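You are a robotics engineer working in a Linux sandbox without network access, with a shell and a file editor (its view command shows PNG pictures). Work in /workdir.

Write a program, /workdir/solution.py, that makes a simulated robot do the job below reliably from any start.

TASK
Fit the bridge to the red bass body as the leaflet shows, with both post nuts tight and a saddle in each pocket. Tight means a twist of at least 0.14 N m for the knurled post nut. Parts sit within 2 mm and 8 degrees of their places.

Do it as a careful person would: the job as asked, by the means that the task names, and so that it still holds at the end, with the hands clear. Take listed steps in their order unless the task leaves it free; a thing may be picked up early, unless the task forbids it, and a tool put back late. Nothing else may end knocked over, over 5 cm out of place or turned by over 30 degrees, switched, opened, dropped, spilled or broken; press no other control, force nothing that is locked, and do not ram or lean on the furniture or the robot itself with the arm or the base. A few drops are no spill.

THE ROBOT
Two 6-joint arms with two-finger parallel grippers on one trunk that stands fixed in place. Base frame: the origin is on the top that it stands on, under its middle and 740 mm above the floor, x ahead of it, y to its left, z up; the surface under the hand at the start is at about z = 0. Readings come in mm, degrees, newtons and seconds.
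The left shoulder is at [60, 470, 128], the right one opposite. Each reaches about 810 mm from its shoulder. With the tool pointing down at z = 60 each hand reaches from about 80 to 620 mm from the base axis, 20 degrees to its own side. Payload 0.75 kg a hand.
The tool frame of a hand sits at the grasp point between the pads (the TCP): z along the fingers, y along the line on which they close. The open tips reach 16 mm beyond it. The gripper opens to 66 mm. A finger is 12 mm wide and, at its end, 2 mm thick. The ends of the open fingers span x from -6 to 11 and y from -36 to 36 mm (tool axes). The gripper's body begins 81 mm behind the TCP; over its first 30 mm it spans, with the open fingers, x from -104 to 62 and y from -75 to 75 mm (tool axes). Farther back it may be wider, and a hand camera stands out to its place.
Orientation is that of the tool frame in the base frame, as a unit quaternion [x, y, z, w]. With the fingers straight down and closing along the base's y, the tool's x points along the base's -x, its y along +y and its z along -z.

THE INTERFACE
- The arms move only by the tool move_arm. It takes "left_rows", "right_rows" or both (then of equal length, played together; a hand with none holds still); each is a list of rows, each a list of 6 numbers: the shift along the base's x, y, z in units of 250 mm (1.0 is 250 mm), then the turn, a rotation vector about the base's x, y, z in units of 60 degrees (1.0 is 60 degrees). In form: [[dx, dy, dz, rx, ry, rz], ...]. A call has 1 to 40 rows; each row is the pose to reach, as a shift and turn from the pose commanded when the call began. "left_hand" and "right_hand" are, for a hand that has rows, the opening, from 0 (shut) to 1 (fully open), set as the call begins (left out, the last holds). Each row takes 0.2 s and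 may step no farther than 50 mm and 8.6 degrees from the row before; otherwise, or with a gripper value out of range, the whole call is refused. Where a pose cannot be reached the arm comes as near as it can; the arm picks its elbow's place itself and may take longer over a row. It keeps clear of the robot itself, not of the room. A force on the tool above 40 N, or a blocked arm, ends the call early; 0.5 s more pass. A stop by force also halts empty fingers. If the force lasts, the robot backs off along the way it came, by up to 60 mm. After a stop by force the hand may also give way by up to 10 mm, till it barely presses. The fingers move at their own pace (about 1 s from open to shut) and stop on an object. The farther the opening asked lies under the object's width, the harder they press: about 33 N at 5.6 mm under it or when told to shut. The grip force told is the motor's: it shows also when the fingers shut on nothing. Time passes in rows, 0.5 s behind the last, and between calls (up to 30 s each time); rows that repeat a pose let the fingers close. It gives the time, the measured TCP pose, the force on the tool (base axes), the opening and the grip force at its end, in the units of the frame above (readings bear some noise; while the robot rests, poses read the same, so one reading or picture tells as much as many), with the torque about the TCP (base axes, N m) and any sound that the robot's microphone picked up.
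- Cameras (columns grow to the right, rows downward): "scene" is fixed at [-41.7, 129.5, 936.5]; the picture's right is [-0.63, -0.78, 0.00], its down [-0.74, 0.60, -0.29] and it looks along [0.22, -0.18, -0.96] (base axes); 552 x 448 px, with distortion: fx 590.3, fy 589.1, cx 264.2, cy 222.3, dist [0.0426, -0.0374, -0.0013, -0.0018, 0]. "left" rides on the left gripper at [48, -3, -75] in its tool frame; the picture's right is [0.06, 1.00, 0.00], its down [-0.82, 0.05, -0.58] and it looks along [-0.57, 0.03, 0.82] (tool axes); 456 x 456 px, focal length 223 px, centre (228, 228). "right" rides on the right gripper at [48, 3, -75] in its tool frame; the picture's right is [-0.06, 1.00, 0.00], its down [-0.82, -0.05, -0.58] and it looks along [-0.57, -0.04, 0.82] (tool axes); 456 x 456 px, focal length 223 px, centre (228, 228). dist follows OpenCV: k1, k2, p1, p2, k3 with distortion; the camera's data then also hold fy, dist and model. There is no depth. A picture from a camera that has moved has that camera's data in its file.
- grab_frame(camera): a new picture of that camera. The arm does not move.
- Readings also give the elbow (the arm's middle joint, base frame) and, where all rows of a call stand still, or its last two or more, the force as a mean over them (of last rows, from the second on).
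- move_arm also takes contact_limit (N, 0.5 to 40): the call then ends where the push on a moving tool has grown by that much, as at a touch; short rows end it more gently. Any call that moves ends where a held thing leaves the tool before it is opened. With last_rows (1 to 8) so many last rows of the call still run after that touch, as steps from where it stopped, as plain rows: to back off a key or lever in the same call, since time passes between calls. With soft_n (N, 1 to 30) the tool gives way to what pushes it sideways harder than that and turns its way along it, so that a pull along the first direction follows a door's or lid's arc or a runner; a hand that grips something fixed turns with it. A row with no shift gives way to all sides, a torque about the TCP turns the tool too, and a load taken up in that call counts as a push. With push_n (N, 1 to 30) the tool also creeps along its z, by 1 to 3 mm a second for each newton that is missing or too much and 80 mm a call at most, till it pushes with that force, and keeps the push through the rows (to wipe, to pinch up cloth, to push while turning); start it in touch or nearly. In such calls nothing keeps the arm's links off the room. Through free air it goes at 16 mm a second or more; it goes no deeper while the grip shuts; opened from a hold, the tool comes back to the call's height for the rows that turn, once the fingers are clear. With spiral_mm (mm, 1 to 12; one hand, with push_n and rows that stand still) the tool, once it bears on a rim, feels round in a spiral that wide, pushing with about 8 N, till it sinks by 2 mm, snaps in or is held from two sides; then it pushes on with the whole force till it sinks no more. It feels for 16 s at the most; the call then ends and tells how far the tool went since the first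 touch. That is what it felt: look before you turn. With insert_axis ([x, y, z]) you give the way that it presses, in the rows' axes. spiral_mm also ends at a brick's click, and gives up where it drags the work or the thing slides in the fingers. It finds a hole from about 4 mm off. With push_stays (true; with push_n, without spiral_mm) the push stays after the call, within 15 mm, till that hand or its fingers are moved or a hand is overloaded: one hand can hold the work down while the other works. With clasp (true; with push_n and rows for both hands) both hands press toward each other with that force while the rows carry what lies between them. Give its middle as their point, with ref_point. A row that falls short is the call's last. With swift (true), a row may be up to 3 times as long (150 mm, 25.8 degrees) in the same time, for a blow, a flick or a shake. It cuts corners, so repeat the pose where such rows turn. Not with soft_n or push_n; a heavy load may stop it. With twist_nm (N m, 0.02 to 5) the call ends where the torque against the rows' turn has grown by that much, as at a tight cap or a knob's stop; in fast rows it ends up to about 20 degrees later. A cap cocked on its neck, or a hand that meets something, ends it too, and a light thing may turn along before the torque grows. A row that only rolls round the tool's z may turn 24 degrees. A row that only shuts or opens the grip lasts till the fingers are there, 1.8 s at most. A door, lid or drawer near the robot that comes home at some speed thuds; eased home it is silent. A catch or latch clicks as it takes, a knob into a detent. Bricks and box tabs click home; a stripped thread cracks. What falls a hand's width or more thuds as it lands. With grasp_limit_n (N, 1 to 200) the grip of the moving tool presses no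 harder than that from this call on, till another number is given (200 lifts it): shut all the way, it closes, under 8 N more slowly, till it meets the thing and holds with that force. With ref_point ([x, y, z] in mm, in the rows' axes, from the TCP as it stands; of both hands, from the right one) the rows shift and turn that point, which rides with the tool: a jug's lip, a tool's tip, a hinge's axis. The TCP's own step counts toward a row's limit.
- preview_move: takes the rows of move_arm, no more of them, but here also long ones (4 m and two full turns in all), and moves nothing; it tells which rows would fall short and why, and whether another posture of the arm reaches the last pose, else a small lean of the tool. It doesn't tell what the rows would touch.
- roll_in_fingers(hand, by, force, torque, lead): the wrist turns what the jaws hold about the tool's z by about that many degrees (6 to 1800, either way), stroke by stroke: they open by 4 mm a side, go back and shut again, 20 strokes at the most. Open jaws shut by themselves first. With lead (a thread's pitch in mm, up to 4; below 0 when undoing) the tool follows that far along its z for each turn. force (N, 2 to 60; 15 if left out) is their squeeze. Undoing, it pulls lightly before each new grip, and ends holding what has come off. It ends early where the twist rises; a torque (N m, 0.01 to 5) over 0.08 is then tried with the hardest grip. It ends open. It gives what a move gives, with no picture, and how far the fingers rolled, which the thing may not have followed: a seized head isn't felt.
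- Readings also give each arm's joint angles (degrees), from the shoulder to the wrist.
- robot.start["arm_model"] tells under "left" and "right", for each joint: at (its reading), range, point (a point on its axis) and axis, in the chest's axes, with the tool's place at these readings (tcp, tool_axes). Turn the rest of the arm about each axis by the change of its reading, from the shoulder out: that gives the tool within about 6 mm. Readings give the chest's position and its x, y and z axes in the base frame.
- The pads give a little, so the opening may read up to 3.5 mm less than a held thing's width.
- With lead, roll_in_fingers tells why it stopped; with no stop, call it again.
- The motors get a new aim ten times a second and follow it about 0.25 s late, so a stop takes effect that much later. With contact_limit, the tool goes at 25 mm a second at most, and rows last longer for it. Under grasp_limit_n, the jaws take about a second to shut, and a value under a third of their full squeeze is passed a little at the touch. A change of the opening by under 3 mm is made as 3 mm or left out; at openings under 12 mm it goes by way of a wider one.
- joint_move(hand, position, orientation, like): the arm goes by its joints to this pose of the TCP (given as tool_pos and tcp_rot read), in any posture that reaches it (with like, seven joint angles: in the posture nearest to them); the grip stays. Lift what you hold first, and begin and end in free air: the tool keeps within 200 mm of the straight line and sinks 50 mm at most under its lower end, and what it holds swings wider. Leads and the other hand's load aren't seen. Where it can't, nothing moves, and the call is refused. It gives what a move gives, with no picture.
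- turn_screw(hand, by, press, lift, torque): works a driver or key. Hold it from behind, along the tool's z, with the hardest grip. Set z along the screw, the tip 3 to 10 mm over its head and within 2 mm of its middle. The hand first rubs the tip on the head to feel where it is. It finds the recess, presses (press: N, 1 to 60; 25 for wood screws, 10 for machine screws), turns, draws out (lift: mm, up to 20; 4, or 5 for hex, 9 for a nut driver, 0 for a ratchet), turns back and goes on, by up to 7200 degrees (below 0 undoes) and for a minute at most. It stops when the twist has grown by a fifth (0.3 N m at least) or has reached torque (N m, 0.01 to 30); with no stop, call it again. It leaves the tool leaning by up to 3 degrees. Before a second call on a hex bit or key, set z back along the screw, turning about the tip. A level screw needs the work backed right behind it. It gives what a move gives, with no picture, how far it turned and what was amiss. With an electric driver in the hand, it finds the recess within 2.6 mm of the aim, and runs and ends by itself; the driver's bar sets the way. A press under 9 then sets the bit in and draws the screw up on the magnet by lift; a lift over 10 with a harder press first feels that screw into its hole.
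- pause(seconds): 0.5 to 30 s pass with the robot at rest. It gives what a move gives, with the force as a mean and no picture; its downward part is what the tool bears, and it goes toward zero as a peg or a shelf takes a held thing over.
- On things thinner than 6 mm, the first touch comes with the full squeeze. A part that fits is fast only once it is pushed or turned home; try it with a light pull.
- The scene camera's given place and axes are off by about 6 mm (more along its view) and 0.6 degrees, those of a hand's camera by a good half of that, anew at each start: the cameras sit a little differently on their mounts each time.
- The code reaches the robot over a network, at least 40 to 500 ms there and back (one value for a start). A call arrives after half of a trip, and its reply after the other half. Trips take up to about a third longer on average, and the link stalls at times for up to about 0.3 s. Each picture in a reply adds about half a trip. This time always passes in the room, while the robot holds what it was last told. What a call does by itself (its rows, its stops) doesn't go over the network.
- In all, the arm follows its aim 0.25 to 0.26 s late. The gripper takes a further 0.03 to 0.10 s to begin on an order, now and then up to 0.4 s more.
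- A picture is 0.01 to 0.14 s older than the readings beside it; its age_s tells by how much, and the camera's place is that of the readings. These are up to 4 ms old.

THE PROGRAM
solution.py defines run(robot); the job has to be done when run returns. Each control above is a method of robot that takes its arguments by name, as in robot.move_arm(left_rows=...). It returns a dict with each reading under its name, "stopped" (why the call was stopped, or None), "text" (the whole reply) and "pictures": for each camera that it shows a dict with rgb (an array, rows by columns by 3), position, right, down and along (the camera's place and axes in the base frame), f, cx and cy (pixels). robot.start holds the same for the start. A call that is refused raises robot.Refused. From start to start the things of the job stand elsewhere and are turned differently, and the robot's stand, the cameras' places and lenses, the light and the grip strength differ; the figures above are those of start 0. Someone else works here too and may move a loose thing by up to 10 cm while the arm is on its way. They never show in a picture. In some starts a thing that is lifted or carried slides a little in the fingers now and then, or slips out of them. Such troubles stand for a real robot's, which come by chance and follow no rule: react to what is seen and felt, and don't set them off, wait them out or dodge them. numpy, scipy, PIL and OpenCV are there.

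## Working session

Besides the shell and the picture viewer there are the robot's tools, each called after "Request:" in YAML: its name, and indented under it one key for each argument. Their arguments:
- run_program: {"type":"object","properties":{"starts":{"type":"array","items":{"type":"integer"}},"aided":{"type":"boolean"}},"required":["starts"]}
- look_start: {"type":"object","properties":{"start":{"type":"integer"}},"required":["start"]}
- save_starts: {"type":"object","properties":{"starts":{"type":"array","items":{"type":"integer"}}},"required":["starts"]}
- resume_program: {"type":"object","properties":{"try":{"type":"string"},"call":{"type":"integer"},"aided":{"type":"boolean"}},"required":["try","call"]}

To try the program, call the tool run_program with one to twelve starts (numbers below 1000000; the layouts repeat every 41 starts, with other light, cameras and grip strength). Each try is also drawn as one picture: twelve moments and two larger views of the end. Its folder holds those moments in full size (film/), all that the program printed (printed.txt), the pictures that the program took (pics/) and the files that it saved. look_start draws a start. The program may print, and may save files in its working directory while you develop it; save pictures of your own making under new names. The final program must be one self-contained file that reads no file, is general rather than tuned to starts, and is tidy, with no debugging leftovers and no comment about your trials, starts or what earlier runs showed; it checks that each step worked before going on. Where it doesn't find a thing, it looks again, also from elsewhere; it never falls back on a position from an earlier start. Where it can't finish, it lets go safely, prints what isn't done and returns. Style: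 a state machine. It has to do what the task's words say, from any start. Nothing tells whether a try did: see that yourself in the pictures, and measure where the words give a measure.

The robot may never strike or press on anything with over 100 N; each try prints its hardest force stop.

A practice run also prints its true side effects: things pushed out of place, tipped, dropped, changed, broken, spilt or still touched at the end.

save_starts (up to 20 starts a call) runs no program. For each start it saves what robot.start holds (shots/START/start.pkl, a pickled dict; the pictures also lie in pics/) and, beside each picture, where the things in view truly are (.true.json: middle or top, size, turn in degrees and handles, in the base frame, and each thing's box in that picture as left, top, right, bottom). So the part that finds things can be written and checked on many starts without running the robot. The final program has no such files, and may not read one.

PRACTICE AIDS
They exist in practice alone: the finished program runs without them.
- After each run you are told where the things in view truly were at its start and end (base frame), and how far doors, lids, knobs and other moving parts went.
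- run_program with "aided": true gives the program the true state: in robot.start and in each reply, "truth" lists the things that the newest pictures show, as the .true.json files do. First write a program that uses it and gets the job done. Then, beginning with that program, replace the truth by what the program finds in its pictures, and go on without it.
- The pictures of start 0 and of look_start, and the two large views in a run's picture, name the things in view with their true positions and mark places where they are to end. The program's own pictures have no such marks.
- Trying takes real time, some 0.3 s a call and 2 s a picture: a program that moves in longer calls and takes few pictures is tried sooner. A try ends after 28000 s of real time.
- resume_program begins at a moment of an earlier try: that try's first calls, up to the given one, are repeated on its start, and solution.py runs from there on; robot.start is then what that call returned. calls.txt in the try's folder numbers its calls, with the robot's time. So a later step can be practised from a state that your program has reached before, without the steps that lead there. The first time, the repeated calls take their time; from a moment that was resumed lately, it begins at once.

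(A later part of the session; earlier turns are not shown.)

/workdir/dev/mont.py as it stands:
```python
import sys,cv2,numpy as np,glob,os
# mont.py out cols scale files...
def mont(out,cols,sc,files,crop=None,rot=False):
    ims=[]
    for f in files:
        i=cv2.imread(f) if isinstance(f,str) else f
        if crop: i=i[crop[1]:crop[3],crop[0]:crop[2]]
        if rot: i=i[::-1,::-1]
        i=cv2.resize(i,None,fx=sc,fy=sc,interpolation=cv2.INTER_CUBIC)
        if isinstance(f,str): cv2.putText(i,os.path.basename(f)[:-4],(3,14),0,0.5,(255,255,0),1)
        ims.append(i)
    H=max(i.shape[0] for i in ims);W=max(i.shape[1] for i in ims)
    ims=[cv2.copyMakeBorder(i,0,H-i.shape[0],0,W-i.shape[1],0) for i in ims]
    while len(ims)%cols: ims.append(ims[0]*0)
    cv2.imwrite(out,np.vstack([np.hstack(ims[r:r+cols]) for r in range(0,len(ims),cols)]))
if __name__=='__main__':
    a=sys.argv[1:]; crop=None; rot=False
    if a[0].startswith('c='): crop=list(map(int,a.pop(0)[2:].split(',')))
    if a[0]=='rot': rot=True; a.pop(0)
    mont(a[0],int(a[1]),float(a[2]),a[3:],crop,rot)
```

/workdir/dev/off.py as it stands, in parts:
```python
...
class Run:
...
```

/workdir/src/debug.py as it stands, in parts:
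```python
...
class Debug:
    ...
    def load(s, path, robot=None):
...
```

Request:
run_program:
  starts: [0,9,17,34]
  aided: true

```text
start 0: the program ran to its end; ended at 1275 s after 377 calls; force stops 0; side effects: none; picture: runs/024_start0/film.png
truly, at the start (base frame, mm): bridge bar middle [339.0, 71.0, 5.0], turned -96.0 degrees; brass saddle middle [142.0, 81.0, 8.0], turned -114.0 degrees; brass saddle middle [181.0, 101.0, 8.0], turned 51.0 degrees; brass saddle middle [113.0, 44.0, 8.0], turned -169.0 degrees; brass saddle middle [344.0, 23.0, 8.0], turned -37.0 degrees; knurled post nut middle [368.0, 154.0, 5.0], turned -127.0 degrees; knurled post nut middle [253.0, 157.0, 5.0], turned 169.0 degrees; red bass body middle [283.0, -224.0, 32.0], turned -90.0 degrees; wound coil middle [328.0, 260.0, 6.0], turned -93.0 degrees; pole piece middle [201.0, 209.0, 19.0], turned 90.0 degrees; wound coil middle [268.0, 260.0, 6.0], turned -88.0 degrees; bridge leaflet middle [542.0, -80.0, 133.0], turned -90.0 degrees; pole piece middle [201.0, 243.0, 19.0], turned 90.0 degrees; pole piece middle [165.0, 209.0, 19.0], turned 90.0 degrees; pole piece middle [201.0, 277.0, 19.0], turned 90.0 degrees; pole piece middle [165.0, 243.0, 19.0], turned 90.0 degrees
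truly, at the end (base frame, mm): bridge bar middle [276.0, -91.0, 52.0], turned -89.0 degrees; brass saddle middle [286.0, -92.0, 60.0], turned -89.0 degrees; brass saddle middle [267.0, -90.0, 60.0], turned 91.0 degrees; brass saddle middle [305.0, -93.0, 60.0], turned -88.0 degrees; brass saddle middle [248.0, -88.0, 60.0], turned -89.0 degrees; knurled post nut middle [227.0, -92.0, 62.0], turned 53.0 degrees; knurled post nut middle [327.0, -90.0, 62.0], turned 36.0 degrees; pickup leaflet middle [542.0, 450.0, 133.0], turned -90.0 degrees; pole piece middle [201.0, 311.0, 19.0], turned 90.0 degrees; wound coil middle [328.0, 260.0, 6.0], turned -93.0 degrees; wound coil middle [268.0, 260.0, 6.0], turned -88.0 degrees; pole piece middle [201.0, 277.0, 19.0], turned 90.0 degrees; pole piece middle [165.0, 311.0, 19.0], turned 90.0 degrees; pole piece middle [201.0, 243.0, 19.0], turned 90.0 degrees; red bass body middle [279.0, -226.0, 32.0], turned -89.0 degrees; pole piece middle [165.0, 277.0, 19.0], turned 90.0 degrees
calls 377 real s 975 cpu 71

start 9: the program ran to its end; ended at 1289 s after 411 calls; force stops 0; side effects: none; picture: runs/024_start9/film.png
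truly, at the start (base frame, mm): bridge bar middle [73.0, 153.0, 5.0], turned -46.0 degrees; brass saddle middle [408.0, 171.0, 8.0], turned 7.0 degrees; brass saddle middle [305.0, 135.0, 8.0], turned 37.0 degrees; brass saddle middle [435.0, 227.0, 8.0], turned -67.0 degrees; brass saddle middle [369.0, 150.0, 8.0], turned 44.0 degrees; knurled post nut middle [154.0, 34.0, 5.0], turned 147.0 degrees; knurled post nut middle [205.0, 206.0, 5.0], turned 78.0 degrees; red bass body middle [383.0, -124.0, 32.0], turned -90.0 degrees; pole piece middle [301.0, 309.0, 19.0], turned 90.0 degrees; pole piece middle [265.0, 309.0, 19.0], turned 90.0 degrees; pole piece middle [301.0, 343.0, 19.0], turned 90.0 degrees; pole piece middle [265.0, 343.0, 19.0], turned 90.0 degrees; pole piece middle [301.0, 377.0, 19.0], turned 90.0 degrees; pole piece middle [265.0, 377.0, 19.0], turned 90.0 degrees; pole piece middle [301.0, 411.0, 19.0], turned 90.0 degrees; pole piece middle [265.0, 411.0, 19.0], turned 90.0 degrees
truly, at the end (base frame, mm): bridge bar middle [373.0, 17.0, 52.0], turned -88.0 degrees; brass saddle middle [364.0, 18.0, 60.0], turned 92.0 degrees; brass saddle middle [345.0, 19.0, 60.0], turned 92.0 degrees; brass saddle middle [402.0, 15.0, 60.0], turned 93.0 degrees; brass saddle middle [383.0, 16.0, 60.0], turned 93.0 degrees; knurled post nut middle [323.0, 15.0, 62.0], turned -103.0 degrees; knurled post nut middle [423.0, 18.0, 62.0], turned 23.0 degrees; red bass body middle [377.0, -117.0, 32.0], turned -88.0 degrees
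Setback: the nut is not where it was
calls 411 real s 1055 cpu 69

start 17: the program ran to its end; ended at 896 s after 251 calls; force stops 0; side effects: none; picture: runs/024_start17/film.png
truly, at the start (base frame, mm): bridge bar middle [547.0, -23.0, 5.0], turned 78.0 degrees; brass saddle middle [150.0, -238.0, 8.0], turned 88.0 degrees; brass saddle middle [101.0, -130.0, 8.0], turned -69.0 degrees; brass saddle middle [353.0, -131.0, 8.0], turned -121.0 degrees; brass saddle middle [213.0, -56.0, 8.0], turned -116.0 degrees; knurled post nut middle [105.0, -269.0, 5.0], turned 173.0 degrees; knurled post nut middle [423.0, -128.0, 5.0], turned -46.0 degrees; red bass body middle [333.0, -424.0, 32.0], turned -90.0 degrees; alnico bar middle [308.0, 435.0, 18.0], turned -90.0 degrees; bridge leaflet middle [592.0, -280.0, 133.0], turned -90.0 degrees; pickup leaflet middle [592.0, 250.0, 133.0], turned -90.0 degrees
truly, at the end (base frame, mm): bridge bar middle [333.0, -290.0, 52.0], turned -90.0 degrees; brass saddle middle [150.0, -238.0, 8.0], turned 88.0 degrees; brass saddle middle [101.0, -130.0, 8.0], turned -69.0 degrees; brass saddle middle [353.0, -131.0, 8.0], turned -121.0 degrees; brass saddle middle [213.0, -56.0, 8.0], turned -116.0 degrees; knurled post nut middle [105.0, -269.0, 5.0], turned 173.0 degrees; knurled post nut middle [423.0, -128.0, 5.0], turned -46.0 degrees; red bass body middle [333.0, -424.0, 32.0], turned -90.0 degrees; brass base plate middle [233.0, 435.0, 26.0], turned -90.0 degrees; bridge leaflet middle [592.0, -280.0, 133.0], turned -90.0 degrees; pickup leaflet middle [592.0, 250.0, 133.0], turned -90.0 degrees; pole piece middle [251.0, 111.0, 19.0], turned 90.0 degrees; pole piece middle [215.0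, 111.0, 19.0], turned 90.0 degrees; pole piece middle [251.0, 77.0, 19.0], turned 90.0 degrees; pole piece middle [215.0, 77.0, 19.0], turned 90.0 degrees; wound coil middle [318.0, 60.0, 6.0], turned -88.0 degrees
Setback: the right arm: stopped in row 4 (right hand): the held thing left the tool; the commanded pose is now
Setback: the right arm: stopped in row 9 (right hand): the held thing left the tool; the commanded pose is now
Not done: the bar at +0 mm along the bridge.
Not done: the nut at +50 mm along the bridge.
Not done: the nut at -50 mm along the bridge.
Not done: the saddle at +28 mm along the bridge.
Not done: the saddle at +10 mm along the bridge.
Not done: the saddle at -10 mm along the bridge.
Not done: the saddle at -28 mm along the bridge.
calls 251 real s 522 cpu 68

start 34: the program ran to its end; ended at 1506 s after 439 calls; force stops 0; side effects: none; picture: runs/024_start34/film.png
truly, at the start (base frame, mm): bridge bar middle [403.0, -39.0, 5.0], turned -108.0 degrees; brass saddle middle [519.0, -48.0, 8.0], turned 20.0 degrees; brass saddle middle [185.0, -235.0, 8.0], turned -2.0 degrees; brass saddle middle [113.0, -63.0, 8.0], turned -165.0 degrees; brass saddle middle [345.0, 38.0, 8.0], turned 112.0 degrees; knurled post nut middle [589.0, 45.0, 5.0], turned 147.0 degrees; knurled post nut middle [80.0, -155.0, 5.0], turned -139.0 degrees; alnico bar middle [358.0, 485.0, 18.0], turned -90.0 degrees; red bass body middle [383.0, -374.0, 32.0], turned -90.0 degrees; brass base plate middle [283.0, 485.0, 26.0], turned -90.0 degrees; pickup leaflet middle [642.0, 300.0, 133.0], turned -90.0 degrees; bridge leaflet middle [642.0, -230.0, 133.0], turned -90.0 degrees; pole piece middle [301.0, 161.0, 19.0], turned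 90.0 degrees; pole piece middle [265.0, 161.0, 19.0], turned 90.0 degrees
truly, at the end (base frame, mm): bridge bar middle [375.0, -242.0, 52.0], turned 92.0 degrees; brass saddle middle [346.0, -239.0, 60.0], turned -88.0 degrees; brass saddle middle [403.0, -244.0, 60.0], turned -89.0 degrees; brass saddle middle [385.0, -243.0, 60.0], turned -89.0 degrees; brass saddle middle [365.0, -241.0, 60.0], turned 91.0 degrees; knurled post nut middle [325.0, -243.0, 62.0], turned -24.0 degrees; knurled post nut middle [425.0, -240.0, 62.0], turned 56.0 degrees; red bass body middle [378.0, -376.0, 32.0], turned -88.0 degrees; brass base plate middle [283.0, 485.0, 26.0], turned -90.0 degrees; alnico bar middle [358.0, 485.0, 18.0], turned -90.0 degrees; pole piece middle [301.0, 161.0, 19.0], turned 90.0 degrees; pole piece middle [265.0, 161.0, 19.0], turned 90.0 degrees; pole piece middle [301.0, 127.0, 19.0], turned 90.0 degrees; pickup leaflet middle [648.0, 309.0, 133.0], turned -89.0 degrees; bridge leaflet middle [642.0, -230.0, 133.0], turned -90.0 degrees; wound coil middle [368.0, 110.0, 6.0], turned -88.0 degrees
Setback: the bar is not where it was
Setback: the nut is not where it was
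calls 439 real s 1115 cpu 94
```

```bash
cd /workdir; grep -v "land\|fingers \|^#[0-9]* body" runs/024_start17/trace.txt | cut -c1-170 | head -70
```

```text
#0 == survey 
left errors [-0.3   0.07  0.09 -0.47  0.3   0.36  0.    0.05 -0.01  0.    0.   -0.   -0.    0.   -0.  ]
right errors [-0.28  0.08 -0.04 -3.56  0.01  0.46 -0.   -0.05 -0.45 -0.   -0.01  0.02 -0.08  0.21  0.  ]
body [ 336.8  -299.3    -1.41] parts [('nut', 430, -140, 0), ('saddle', 360, -141, 0), ('saddle', 109, -134, 0), ('nut', 108, -273, 0), ('saddle', 153, -242, 0), ('saddle
chi [('rbo', 1.2), ('rbo', 0.8), ('rbo', 0.6), ('rbo', 0.5)]
#27 == choose 
#27 == search 0
#29 new nut [211.02 127.47   0.  ]
#29 new nut [209.12  88.72   0.  ]
#37 new bar [555.32 -37.07   0.  ]
left errors [-0.3   0.07  0.09 -0.47  0.3   0.36  0.    0.05 -0.01  0.    0.   -0.   -0.    0.   -0.  ]
right errors [-0.28  0.08 -0.04 -3.56  0.01  0.46 -0.   -0.05 -0.45 -0.   -0.01  0.02 -0.08  0.21  0.  ]
body [ 336.8  -299.3    -1.41] parts [('nut', 430, -140, 0), ('saddle', 360, -141, 0), ('saddle', 109, -134, 0), ('nut', 108, -273, 0), ('saddle', 153, -242, 0), ('saddle
chi [('rbo', 1.2), ('rbo', 0.8), ('rbo', 0.6), ('rbo', 0.5)]
#37 == choose 0
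#37 == approach 0
#37 plan bar right 17.9 False [544.33 -34.45  16.05 -57.2    6.74 157.16]
#39 measure bar 243 0.98 [557.23 -37.74  -0.09  -0.1   -0.13 166.18]
#39 plan bar right 19.2 False [546.26 -35.05  16.05 -57.07   6.92 156.81]
#39 == grasp 0
#41 measure bar 246 0.99 [557.45 -37.59  -0.19  -0.08  -0.28 166.26]
#47 measure bar 243 0.98 [557.31 -37.42  -0.44  -0.28  -0.19 166.22]
#47 grasp off [ 1.75  0.23 -0.94 -0.05 -0.18  0.06]
#49 measure bar 245 0.99 [557.34 -37.63  -0.2   -0.14  -0.3  166.2 ]
#49 grasp off [-0.04  0.02  0.18  0.08  0.18 -0.14]
#52 in hand 222 0.96 change [ 0.24 -0.11  0.02  0.18  0.94  0.42] at [-1.4  -0.14 19.76] width 27.7
#52 == set_down 0
#52 spot 1.2 [420. -60. 180.]
   #53 move_arm {} stopped: stopped in row 4 (right hand): the held thing left the tool; the commanded pose is now the measured one | 
Setback: the right arm: stopped in row 4 (right hand): the held thing left the tool; the commanded pose is now the measured one
#53 == recover 0
#56 == search 0
#62 new bar [531.   -33.58   0.  ]
left errors [-0.3   0.07  0.09 -0.47  0.3   0.36  0.    0.05 -0.01  0.    0.   -0.   -0.    0.   -0.  ]
right errors [-0.28  0.08 -0.04 -3.56  0.01  0.46 -0.   -0.05 -0.45 -0.   -0.01  0.02 -0.08  0.21  0.  ]
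body [ 336.8  -299.3    -1.41] parts [('nut', 430, -140, 0), ('saddle', 360, -141, 0), ('saddle', 109, -134, 0), ('nut', 108, -273, 0), ('saddle', 153, -242, 0), ('saddle
chi [('rbo', 1.2), ('rbo', 0.8), ('rbo', 0.6), ('rbo', 0.5)]
#62 == choose 0
#62 == approach 0
#62 plan bar right 14.8 False [521.25 -31.07  16.92 -45.76   5.8  159.58]
#64 measure bar 247 1.0 [532.45 -33.94  -0.48  -0.02  -0.17 165.31]
#64 plan bar right 14.0 False [522.71 -31.39  16.92 -45.69   5.89 159.35]
#64 == grasp 0
#66 measure bar 241 0.97 [532.66 -33.96  -0.12  -0.05  -0.13 165.45]
#69 measure bar 240 0.97 [532.82 -33.98  -0.46  -0.2   -0.18 165.32]
#69 grasp off [ 0.98 -0.03  0.29 -0.43 -0.1   0.48]
#75 measure bar 245 0.99 [532.98 -33.8   -0.5   -0.14  -0.19 165.4 ]
#75 grasp off [ 0.39  0.17 -1.79  0.06 -0.53 -0.12]
#81 measure bar 241 0.97 [533.04 -33.8   -0.2   -0.19  -0.21 165.33]
#81 grasp off [-1.43 -0.14  1.8   0.14  0.07 -0.07]
#86 measure bar 242 0.98 [532.88 -34.    -0.57  -0.05  -0.12 165.47]
#86 grasp off [ 0.67  0.02 -0.29 -0.08  0.22  0.02]
#89 in hand 221 0.95 change [-0.03 -0.14  0.09  0.25  0.83  0.24] at [ 0.29 -0.11 19.49] width 27.7
#89 == set_down 0
#89 spot 1.0 [420. -60. 150.]
#91 in hand 228 0.98 change [ 0.02 -0.02 -0.03  0.11 -0.05  0.08] at [ 0.3  -0.14 19.45] width 27.7
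#95 == approach 0
#95 plan bar right 0.2 True [418.33 -57.47  18.9    0.     0.   150.05]
#97 measure bar 235 0.95 [421.27 -58.6    0.92   0.1   -0.07 150.25]
#97 plan bar right 0.0 True [418.66 -57.11  18.9    0.     0.   150.25]
#97 == grasp 0
#99 measure bar 219 0.92 [420.97 -59.22  -0.19   0.13  -0.07 150.17]
#101 measure bar 219 0.93 [420.74 -59.35  -0.17   0.06  -0.08 150.16]
#101 grasp off [-0.91  0.02 -0.02 -0.01  0.14 -0.52]
#104 measure bar 217 0.92 [420.93 -59.08  -0.02   0.03  -0.1  150.11]
#104 grasp off [-0.22 -0.32 -0.33  0.07  0.   -0.1 ]
#107 in hand 192 0.87 change [ 0.01 -0.05  0.26 -0.18  0.11 -0.04] at [ 2.79 -0.08 18.82] width 27.7
#107 == fit_bar 0
#109 in hand 187 0.84 change [-0.15  0.05  3.6  -0.1   0.09  0.03] at [ 2.64 -0.03 22.42] width 27.7
#109 site 95 1.0 [ 0.2  -0.1  -0.26  0.15  0.09 -0.02]
```

View /workdir/runs/024_start17/film.png

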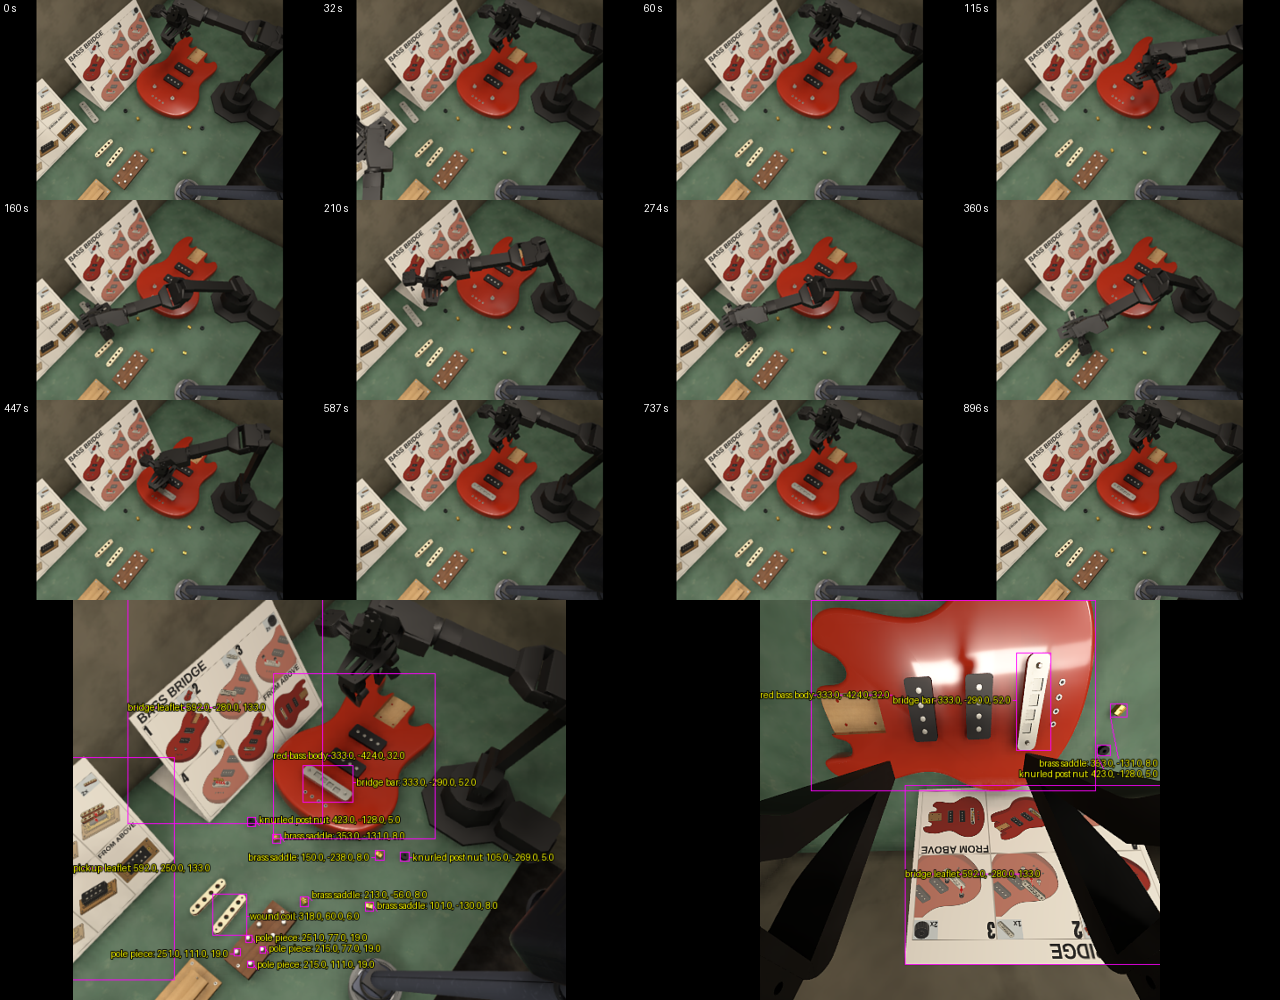

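```bash
cd /workdir; grep -v "fingers \|^#[0-9]* body\|errors\|^chi" runs/024_start17/trace.txt | sed -n '/#109 site/,$p' | cut -c1-170 | head -36; python3 - <<'E'
import pickle,numpy as np
s,L,_=pickle.load(open('/workdir/runs/024_start17/log.pkl','rb'))
for i in list(range(49,56))+list(range(110,122)):
    n,k,o=L[i]
    if 'right_tool_pos' in o: print(i+1,n,len(k.get('right_rows',[])),o['clock'],np.round(o['right_tool_pos']),o['right_width'],o['right_wrist_force'],[(t['centre'],t['tilt']) for t in o.get('truth',[]) if t['name']=='bridge bar'])
print(L[52][2]['text'])
E
echo; grep -v "land\|fingers \|^#[0-9]* body\|errors\|^chi" runs/024_start34/trace.txt | grep "==\|plan\|Setb\|tight r\|new\|spot" | cut -c1-120 | head -75
```

```text
#109 site 95 1.0 [ 0.2  -0.1  -0.26  0.15  0.09 -0.02]
#109 part from place [ 0.46  0.78 35.85 -1.58  2.66 -0.12] ('TRUE', [334.0, -289.0, 88.0], -90.0, 3)
#111   land [ 0.41 -0.3   1.44 -0.25  0.3   0.01]
#112   land [ 0.2  -0.08  1.13 -0.13  0.19  0.02]
#113 in hand 192 0.86 change [-0.   -0.    0.04 -0.1   0.01  0.01] at [ 2.63 -0.03 22.46] width 27.7
#113 site 84 1.0 [ 0.06 -0.02 -0.13 -0.11  0.03 -0.05]
#113 part from place [ 0.13 -0.33 21.97  0.22  0.26  0.05] ('TRUE', [333.0, -290.0, 74.0], -90.0, 0)
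#113 slid [-0.45  0.15  3.57 -0.3  -0.22 -0.  ]
   #114 move_arm {} stopped: stopped in row 9 (right hand): the held thing left the tool; the commanded pose is now the measured one | 
Setback: the right arm: stopped in row 9 (right hand): the held thing left the tool; the commanded pose is now the measured one
#114 == recover 0
#117 == search 0
#154 new saddle [  50.23 -144.58    0.  ]
#154 new saddle [167.66 -63.26   0.  ]
body [ 337.06 -299.42   -1.47] parts [('nut', 430, -140, 0), ('saddle', 360, -141, 0), ('nut', 108, -273, 0), ('saddle', 153, -242, 0), ('nut', 211, 127, 0), ('nut', 209,
#163 == choose 0
#163 == search 0
#168 new saddle [222.66 -62.39   0.  ]
#168 new saddle [ 108.73 -134.36    0.  ]
#192 new saddle [150.72 -75.54   0.  ]
#194 new saddle [ 314.13 -167.9     0.  ]
body [ 337.06 -299.42   -1.47] parts [('saddle', 153, -242, 0), ('nut', 211, 127, 0), ('nut', 209, 89, 0), ('saddle', 151, -76, 0)]
#207 == choose 0
#207 == search 0
#210 new saddle [ 108.48 -133.98    0.  ]
#210 new saddle [222.82 -61.86   0.  ]
#210 new saddle [ 360.42 -141.35    0.  ]
#210 new nut [ 431.39 -140.69    0.  ]
#212 new nut [ 109.44 -273.27    0.  ]
#242 new saddle [167.43 116.72   0.  ]
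body [ 337.06 -299.42   -1.47] parts [('nut', 209, 89, 0), ('saddle', 108, -134, 0), ('saddle', 360, -141, 0), ('saddle', 167, 117, 0)]
#250 == choose 0
#250 == finish 0
Not done: the bar at +0 mm along the bridge.
Not done: the nut at +50 mm along the bridge.
Not done: the nut at -50 mm along the bridge.
50 move_arm 5 181.5 [536. -28.  10.] 27.7 [-0.5, -1.9, 0.4] [([547.0, -23.0, 5.0], 0)]
51 move_arm 15 185.3 [509. -26.  22.] 27.7 [-0.8, -1.1, -6.1] [([520.0, -21.0, 17.0], 1)]
53 move_arm 24 196.9 [508. -22.  90.] 0.0 [6.9, 11.1, 1.7] [([522.0, -20.0, 5.0], 0)]
54 move_arm 5 198.8 [508. -22.  90.] 0.0 [6.5, 9.6, 2.3] [([522.0, -20.0, 5.0], 0)]
55 move_arm 5 201.2 [509. -22.  91.] 42.5 [6.2, 8.5, 2.0] [([522.0, -20.0, 5.0], 0)]
56 move_arm 7 203.4 [487. -17. 109.] 42.5 [8.2, 13.0, -1.6] [([522.0, -20.0, 5.0], 0)]
111 move_arm 28 437.9 [ 333. -289.   93.] 27.7 [1.7, 0.8, -2.2] [([333.0, -290.0, 74.0], 1)]
112 move_arm 27 444.2 [ 333. -289.   92.] 27.7 [2.9, 1.7, -1.8] [([333.0, -290.0, 74.0], 0)]
114 move_arm 35 447.2 [ 335. -289.   90.] 0.0 [1.3, 0.8, 1.6] [([333.0, -290.0, 52.0], 0)]
115 move_arm 5 449.1 [ 335. -288.   90.] 0.0 [-0.1, 0.6, 1.0] [([333.0, -290.0, 52.0], 0)]
116 move_arm 5 451.5 [ 335. -288.   90.] 42.1 [0.2, 0.6, 1.2] [([333.0, -290.0, 52.0], 0)]
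117 move_arm 7 453.7 [ 333. -289.  123.] 42.1 [0.3, 1.4, -4.4] [([333.0, -290.0, 52.0], 0)]
118 move_arm 11 456.9 [ 320. -299.  179.] 65.9 [-2.1, -1.4, -2.3] [([333.0, -290.0, 52.0], 0)]
120 move_arm 22 462.8 [ 348. -294.  178.] 65.9 [3.0, 1.8, 1.5] [([333.0, -290.0, 52.0], 0)]
122 move_arm 38 471.8 [ 326. -271.  178.] 65.9 [0.8, 0.9, -1.2] [([333.0, -290.0, 52.0], 0)]
clock: 196.9
left_tool_pos: [320.6, 399.8, 291.9]
left_tcp_rot: [0.0, 1.0, 0.0, 0.001]
left_wrist_force: [0.1, 0.0, -0.1]
left_wrist_torque: [0.01, 0.02, 0.02]
left_width: 65.9
left_gripper_force: 0.1
left_joint angles: [15.1, -15.8, 0.0, 94.5, 0.0, 101.3, 15.0]
left_elbow: [36.1, 476.1, 433.0]
right_tool_pos: [508.4, -21.6, 90.3]
right_tcp_rot: [0.946, -0.106, 0.305, 0.038]
right_wrist_force: [6.9, 11.1, 1.7]
right_wrist_torque: [-0.21, 0.05, -0.12]
right_width: 0.0
right_gripper_force: 25.4
right_joint angles: [54.9, 55.7, 0.0, 33.4, -33.8, 78.2, -109.1]
right_elbow: [222.0, -240.1, 247.9]
right joints allow a turn about the tool's z of: [280.0, -60.0]
chest position: [0.1, -0.0, 127.9]
chest axes: [[1.0, 0.0, 0.0], [0.0, 1.0, 0.0], [0.0, 0.0, 1.0]]
stopped in row 4 (right hand): the held thing left the tool; the commanded pose is now the measured one

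#0 == survey 
#27 == choose 
#27 == approach 0
#27 plan bar right 0.3 True [396.36 -42.5   18.9    0.     0.   -18.04]
Setback: the bar is not where it was
#29 == recover 0
#31 == search 0
#33 new bar [ 362.11 -119.67    0.  ]
#33 == choose 0
#33 == approach 0
#33 plan bar right 7.7 True [ 359.15 -119.23   18.9     0.      0.    171.52]
#35 plan bar right 11.0 True [ 358.12 -120.13   18.9     0.      0.    171.44]
#35 == grasp 0
#44 == fit_bar 0
#56 == inspect 0
#57 == choose 0
#57 == approach 1
#57 plan nut right 12.1 False [  85.01 -155.86   17.49    0.     25.      0.  ]
#59 plan nut right 12.0 False [  85.41 -156.17   17.49    0.     25.     -0.  ]
#59 == grasp 1
#63 new saddle [ 107.72 -156.74    0.  ]
#66 == set_down 1
#66 spot 0.8 [ 140. -120.   30.]
#72 == approach 1
#72 plan nut right 0.2 True [ 141.6  -119.61   18.9     0.      0.     30.35]
#74 plan nut right 0.0 True [ 141.84 -119.22   18.9     0.      0.     30.35]
#74 == grasp 1
#83 == start_nut 1
#94 == screw 1
#101 == screw 1
#108 == screw 1
#115 == screw 1
#120 == screw 1
#125 == screw 1
#130 == tighten 1
#141 == choose 1
#141 == search 2
#149 new nut [586.13  39.67   0.  ]
#149 == choose 2
#149 == approach 2
#149 plan nut left 14.6 False [580.2   39.67  20.55   0.   -40.     0.  ]
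#152 plan nut left 16.4 False [583.53  38.84  20.55  -0.   -40.    -0.  ]
#152 == grasp 2
Setback: the nut is not where it was
#160 == recover 2
#162 == search 2
#217 == choose 2
#217 == approach 2
#217 plan nut left 13.4 False [585.71  41.16  20.63  -8.38 -31.26 -29.21]
#220 plan nut left 13.1 False [585.62  40.47  20.63  -8.38 -31.26 -29.21]
#220 == grasp 2
#235 == set_down 2
#235 spot 1.9 [420. -60.   0.]
#241 == approach 2
#241 plan nut right 0.0 True [422.82 -61.73  18.9    0.     0.     0.54]
#244 plan nut right 0.0 True [420.69 -60.44  18.9    0.     0.     1.  ]
#244 == grasp 2
#258 == start_nut 2
#270 == screw 2
#277 == screw 2
#282 == screw 2
#289 == screw 2
#296 == screw 2
#303 == screw 2
#312 == tighten 2
#321 == choose 2
#321 == approach 3
#321 plan saddle right 0.1 True [ 183.8 -236.7   21.1    0.     0.     0. ]
#323 plan saddle right 0.8 True [ 181.77 -234.15   21.1     0.      0.     87.22]
#325 plan saddle right 0.3 True [ 181.43 -233.74   21.1     0.     -0.     87.85]
#325 == grasp 3
#333 == fit_saddle 3
#343 == inspect 3
#344 == choose 3
#344 == approach 4
```

```bash
cd /workdir; sed -n '/#149 == approach/,/#217 == choose/p' runs/024_start34/trace.txt | cut -c1-150 | grep -v "errors\|^chi"; grep "^#[0-9]* body\|fingers" runs/024_start17/trace.txt | cut -c1-120; python3 - <<'E'
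import pickle,numpy as np
s,L,_=pickle.load(open('/workdir/runs/024_start34/log.pkl','rb'))
last=None
for i,(n,k,o) in enumerate(L):
    t=[(t['centre'],t['yaw']) for t in o.get('truth',[]) if t['name']=='pickup leaflet']
    if t and t!=last: print(i+1,n,t,o.get('left_tool_pos'),o.get('left_wrist_force')); last=t
print([t for t in s['truth'] if 'leaflet' in t['name']])
E
ls runs/024_start34/dbg | sed -n 30,60p | tr '\n' ' '
```

```text
#149 == approach 2
#149 plan nut left 14.6 False [580.2   39.67  20.55   0.   -40.     0.  ]
#152 measure nut 65 0.97 [589.46  38.84  -1.95  -0.08   0.02   0.  ]
#152 plan nut left 16.4 False [583.53  38.84  20.55  -0.   -40.    -0.  ]
#152 == grasp 2
#154 measure nut 64 0.96 [589.29  39.09  -1.89  -0.     0.04  -0.  ]
#155   land [-0.89 -0.77  1.99 -0.14 -0.36 -0.09]
#156   land [-0.96  1.98 -1.44 -0.07 -0.21  0.04]
#157   land [ 0.08  0.88  2.28  0.05 -0.01  0.11]
#158   land [-0.04 -2.75 -1.62 -0.17 -0.32 -0.34]
#159   land [0.1  1.68 1.57 0.05 0.14 0.11]
#160 measure nut 11 0.16 [587.36  38.91   1.13  -0.03   0.01  -0.  ]
Setback: the nut is not where it was
#160 == recover 2
#162 == search 2
body [ 377.62 -243.57   -0.01] parts [('saddle', 516, -53, 0), ('saddle', 344, 36, 0), ('saddle', 181, -237, 0), ('saddle', 110, -65, 0), ('nut', 589,
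#217 == choose 2
#9 fingers right 109 0.99 [-1.1  -0.04  0.66]
#9 fingers right 106 0.96 [-0.73 -0.01  1.03]
#9 fingers right 105 0.95 [-0.71 -0.04  1.02]
#9 fingers right 108 0.98 [-0.7  -0.02  1.05]
#9 body right 150 0.97 [ 316.1  -281.25   -4.88    2.24    2.32   -0.51]
#18 fingers left 87 0.79 [-1.65  0.11  2.73]
#18 fingers left 80 0.73 [-0.2   0.09  4.  ]
#18 fingers left 89 0.81 [-0.36  0.1   3.07]
#18 fingers left 78 0.71 [-0.3   0.08  2.92]
#23 body right 152 1.0 [ 332.47 -296.08   -1.07    0.1     0.27   -0.7 ]
#25 body right 176 1.0 [ 335.88 -295.39    0.7     0.48    0.36   -0.88]
#27 body right 170 0.97 [ 335.95 -298.03   -0.15   -0.18    0.16   -1.13]
1 move_arm [([642.0, 300.0, 133.0], -90.0)] [324.2, 402.0, 288.3] [4.7, -1.2, 4.6]
163 move_arm [([642.0, 301.0, 133.0], -90.0)] [529.2, 102.1, 149.4] [-5.6, 3.2, -3.4]
219 move_arm [([642.0, 300.0, 133.0], -90.0)] [570.1, 64.1, 54.1] [-3.1, 3.0, -1.8]
221 move_arm [([643.0, 301.0, 133.0], -89.0)] [578.2, 52.2, 29.7] [-4.4, 3.0, -2.6]
223 move_arm [([647.0, 305.0, 133.0], -88.0)] [587.7, 49.7, 22.5] [-6.4, 5.7, -1.6]
224 move_arm [([648.0, 306.0, 133.0], -88.0)] [587.7, 49.2, 18.6] [10.9, -9.5, 0.6]
225 move_arm [([648.0, 307.0, 133.0], -88.0)] [591.7, 51.5, 27.0] [-2.5, 0.4, 1.3]
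226 move_arm [([648.0, 307.0, 133.0], -89.0)] [589.3, 50.9, 20.1] [-8.3, 5.9, -0.1]
227 move_arm [([648.0, 308.0, 133.0], -89.0)] [589.6, 51.8, 22.8] [-11.4, 10.5, -0.1]
231 move_arm [([648.0, 309.0, 133.0], -89.0)] [589.1, 51.1, 19.0] [0.0, -0.4, 0.6]
[{'name': 'pickup leaflet', 'centre': [642.0, 300.0, 133.0], 'size': [420.0, 193.0, 265.0], 'yaw': -90.0, 'tilt': 0, 'foot_top_z': [0.0, 265.0]}, {'name': 'bridge leaflet', 'centre': [642.0, -230.0, 133.0], 'size': [420.0, 193.0, 265.0], 'yaw': -90.0, 'tilt': 0, 'foot_top_z': [0.0, 265.0]}]
096_site.png 098_fittednut.png 098_site.png 103_fittednut.png 103_site.png 105_fittednut.png 105_site.png 110_fittednut.png 110_site.png 112_fittednut.png 112_site.png 117_fittednut.png 117_site.png 122_fittednut.png 122_site.png 127_fittednut.png 127_site.png 132_fittednut.png 132_site.png 134_fittednut.png 134_site.png 136_fittednut.png 136_site.png 152_nut.png 154_nut.png 160_nut.png 220_nut.png 222_nut.png 228_nut.png 232_nut.png 235_held.png 
```

```bash
cd /workdir; cat > tmp/t.py <<'E'
exec(open('dev/off.py').read())
r=Run('024_start34'); r2=Run('024_start17')
fs=[r.files[n] for n in (152,160,228)]+[r2.files[n] for n in r2.grabs if n in (13,15,29)]
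print(r2.grabs[:16])
os.system('python3 dev/mont.py tmp/m.png 3 1.0 '+' '.join(fs))
E
python3 tmp/t.py; python3 dev/mont.py tmp/m2.png 2 1.0 runs/024_start34/terrain.png runs/024_start17/terrain.png
```

```text
[3, 5, 7, 9, 12, 14, 16, 18, 20, 23, 25, 27, 29, 31, 33, 35]
```

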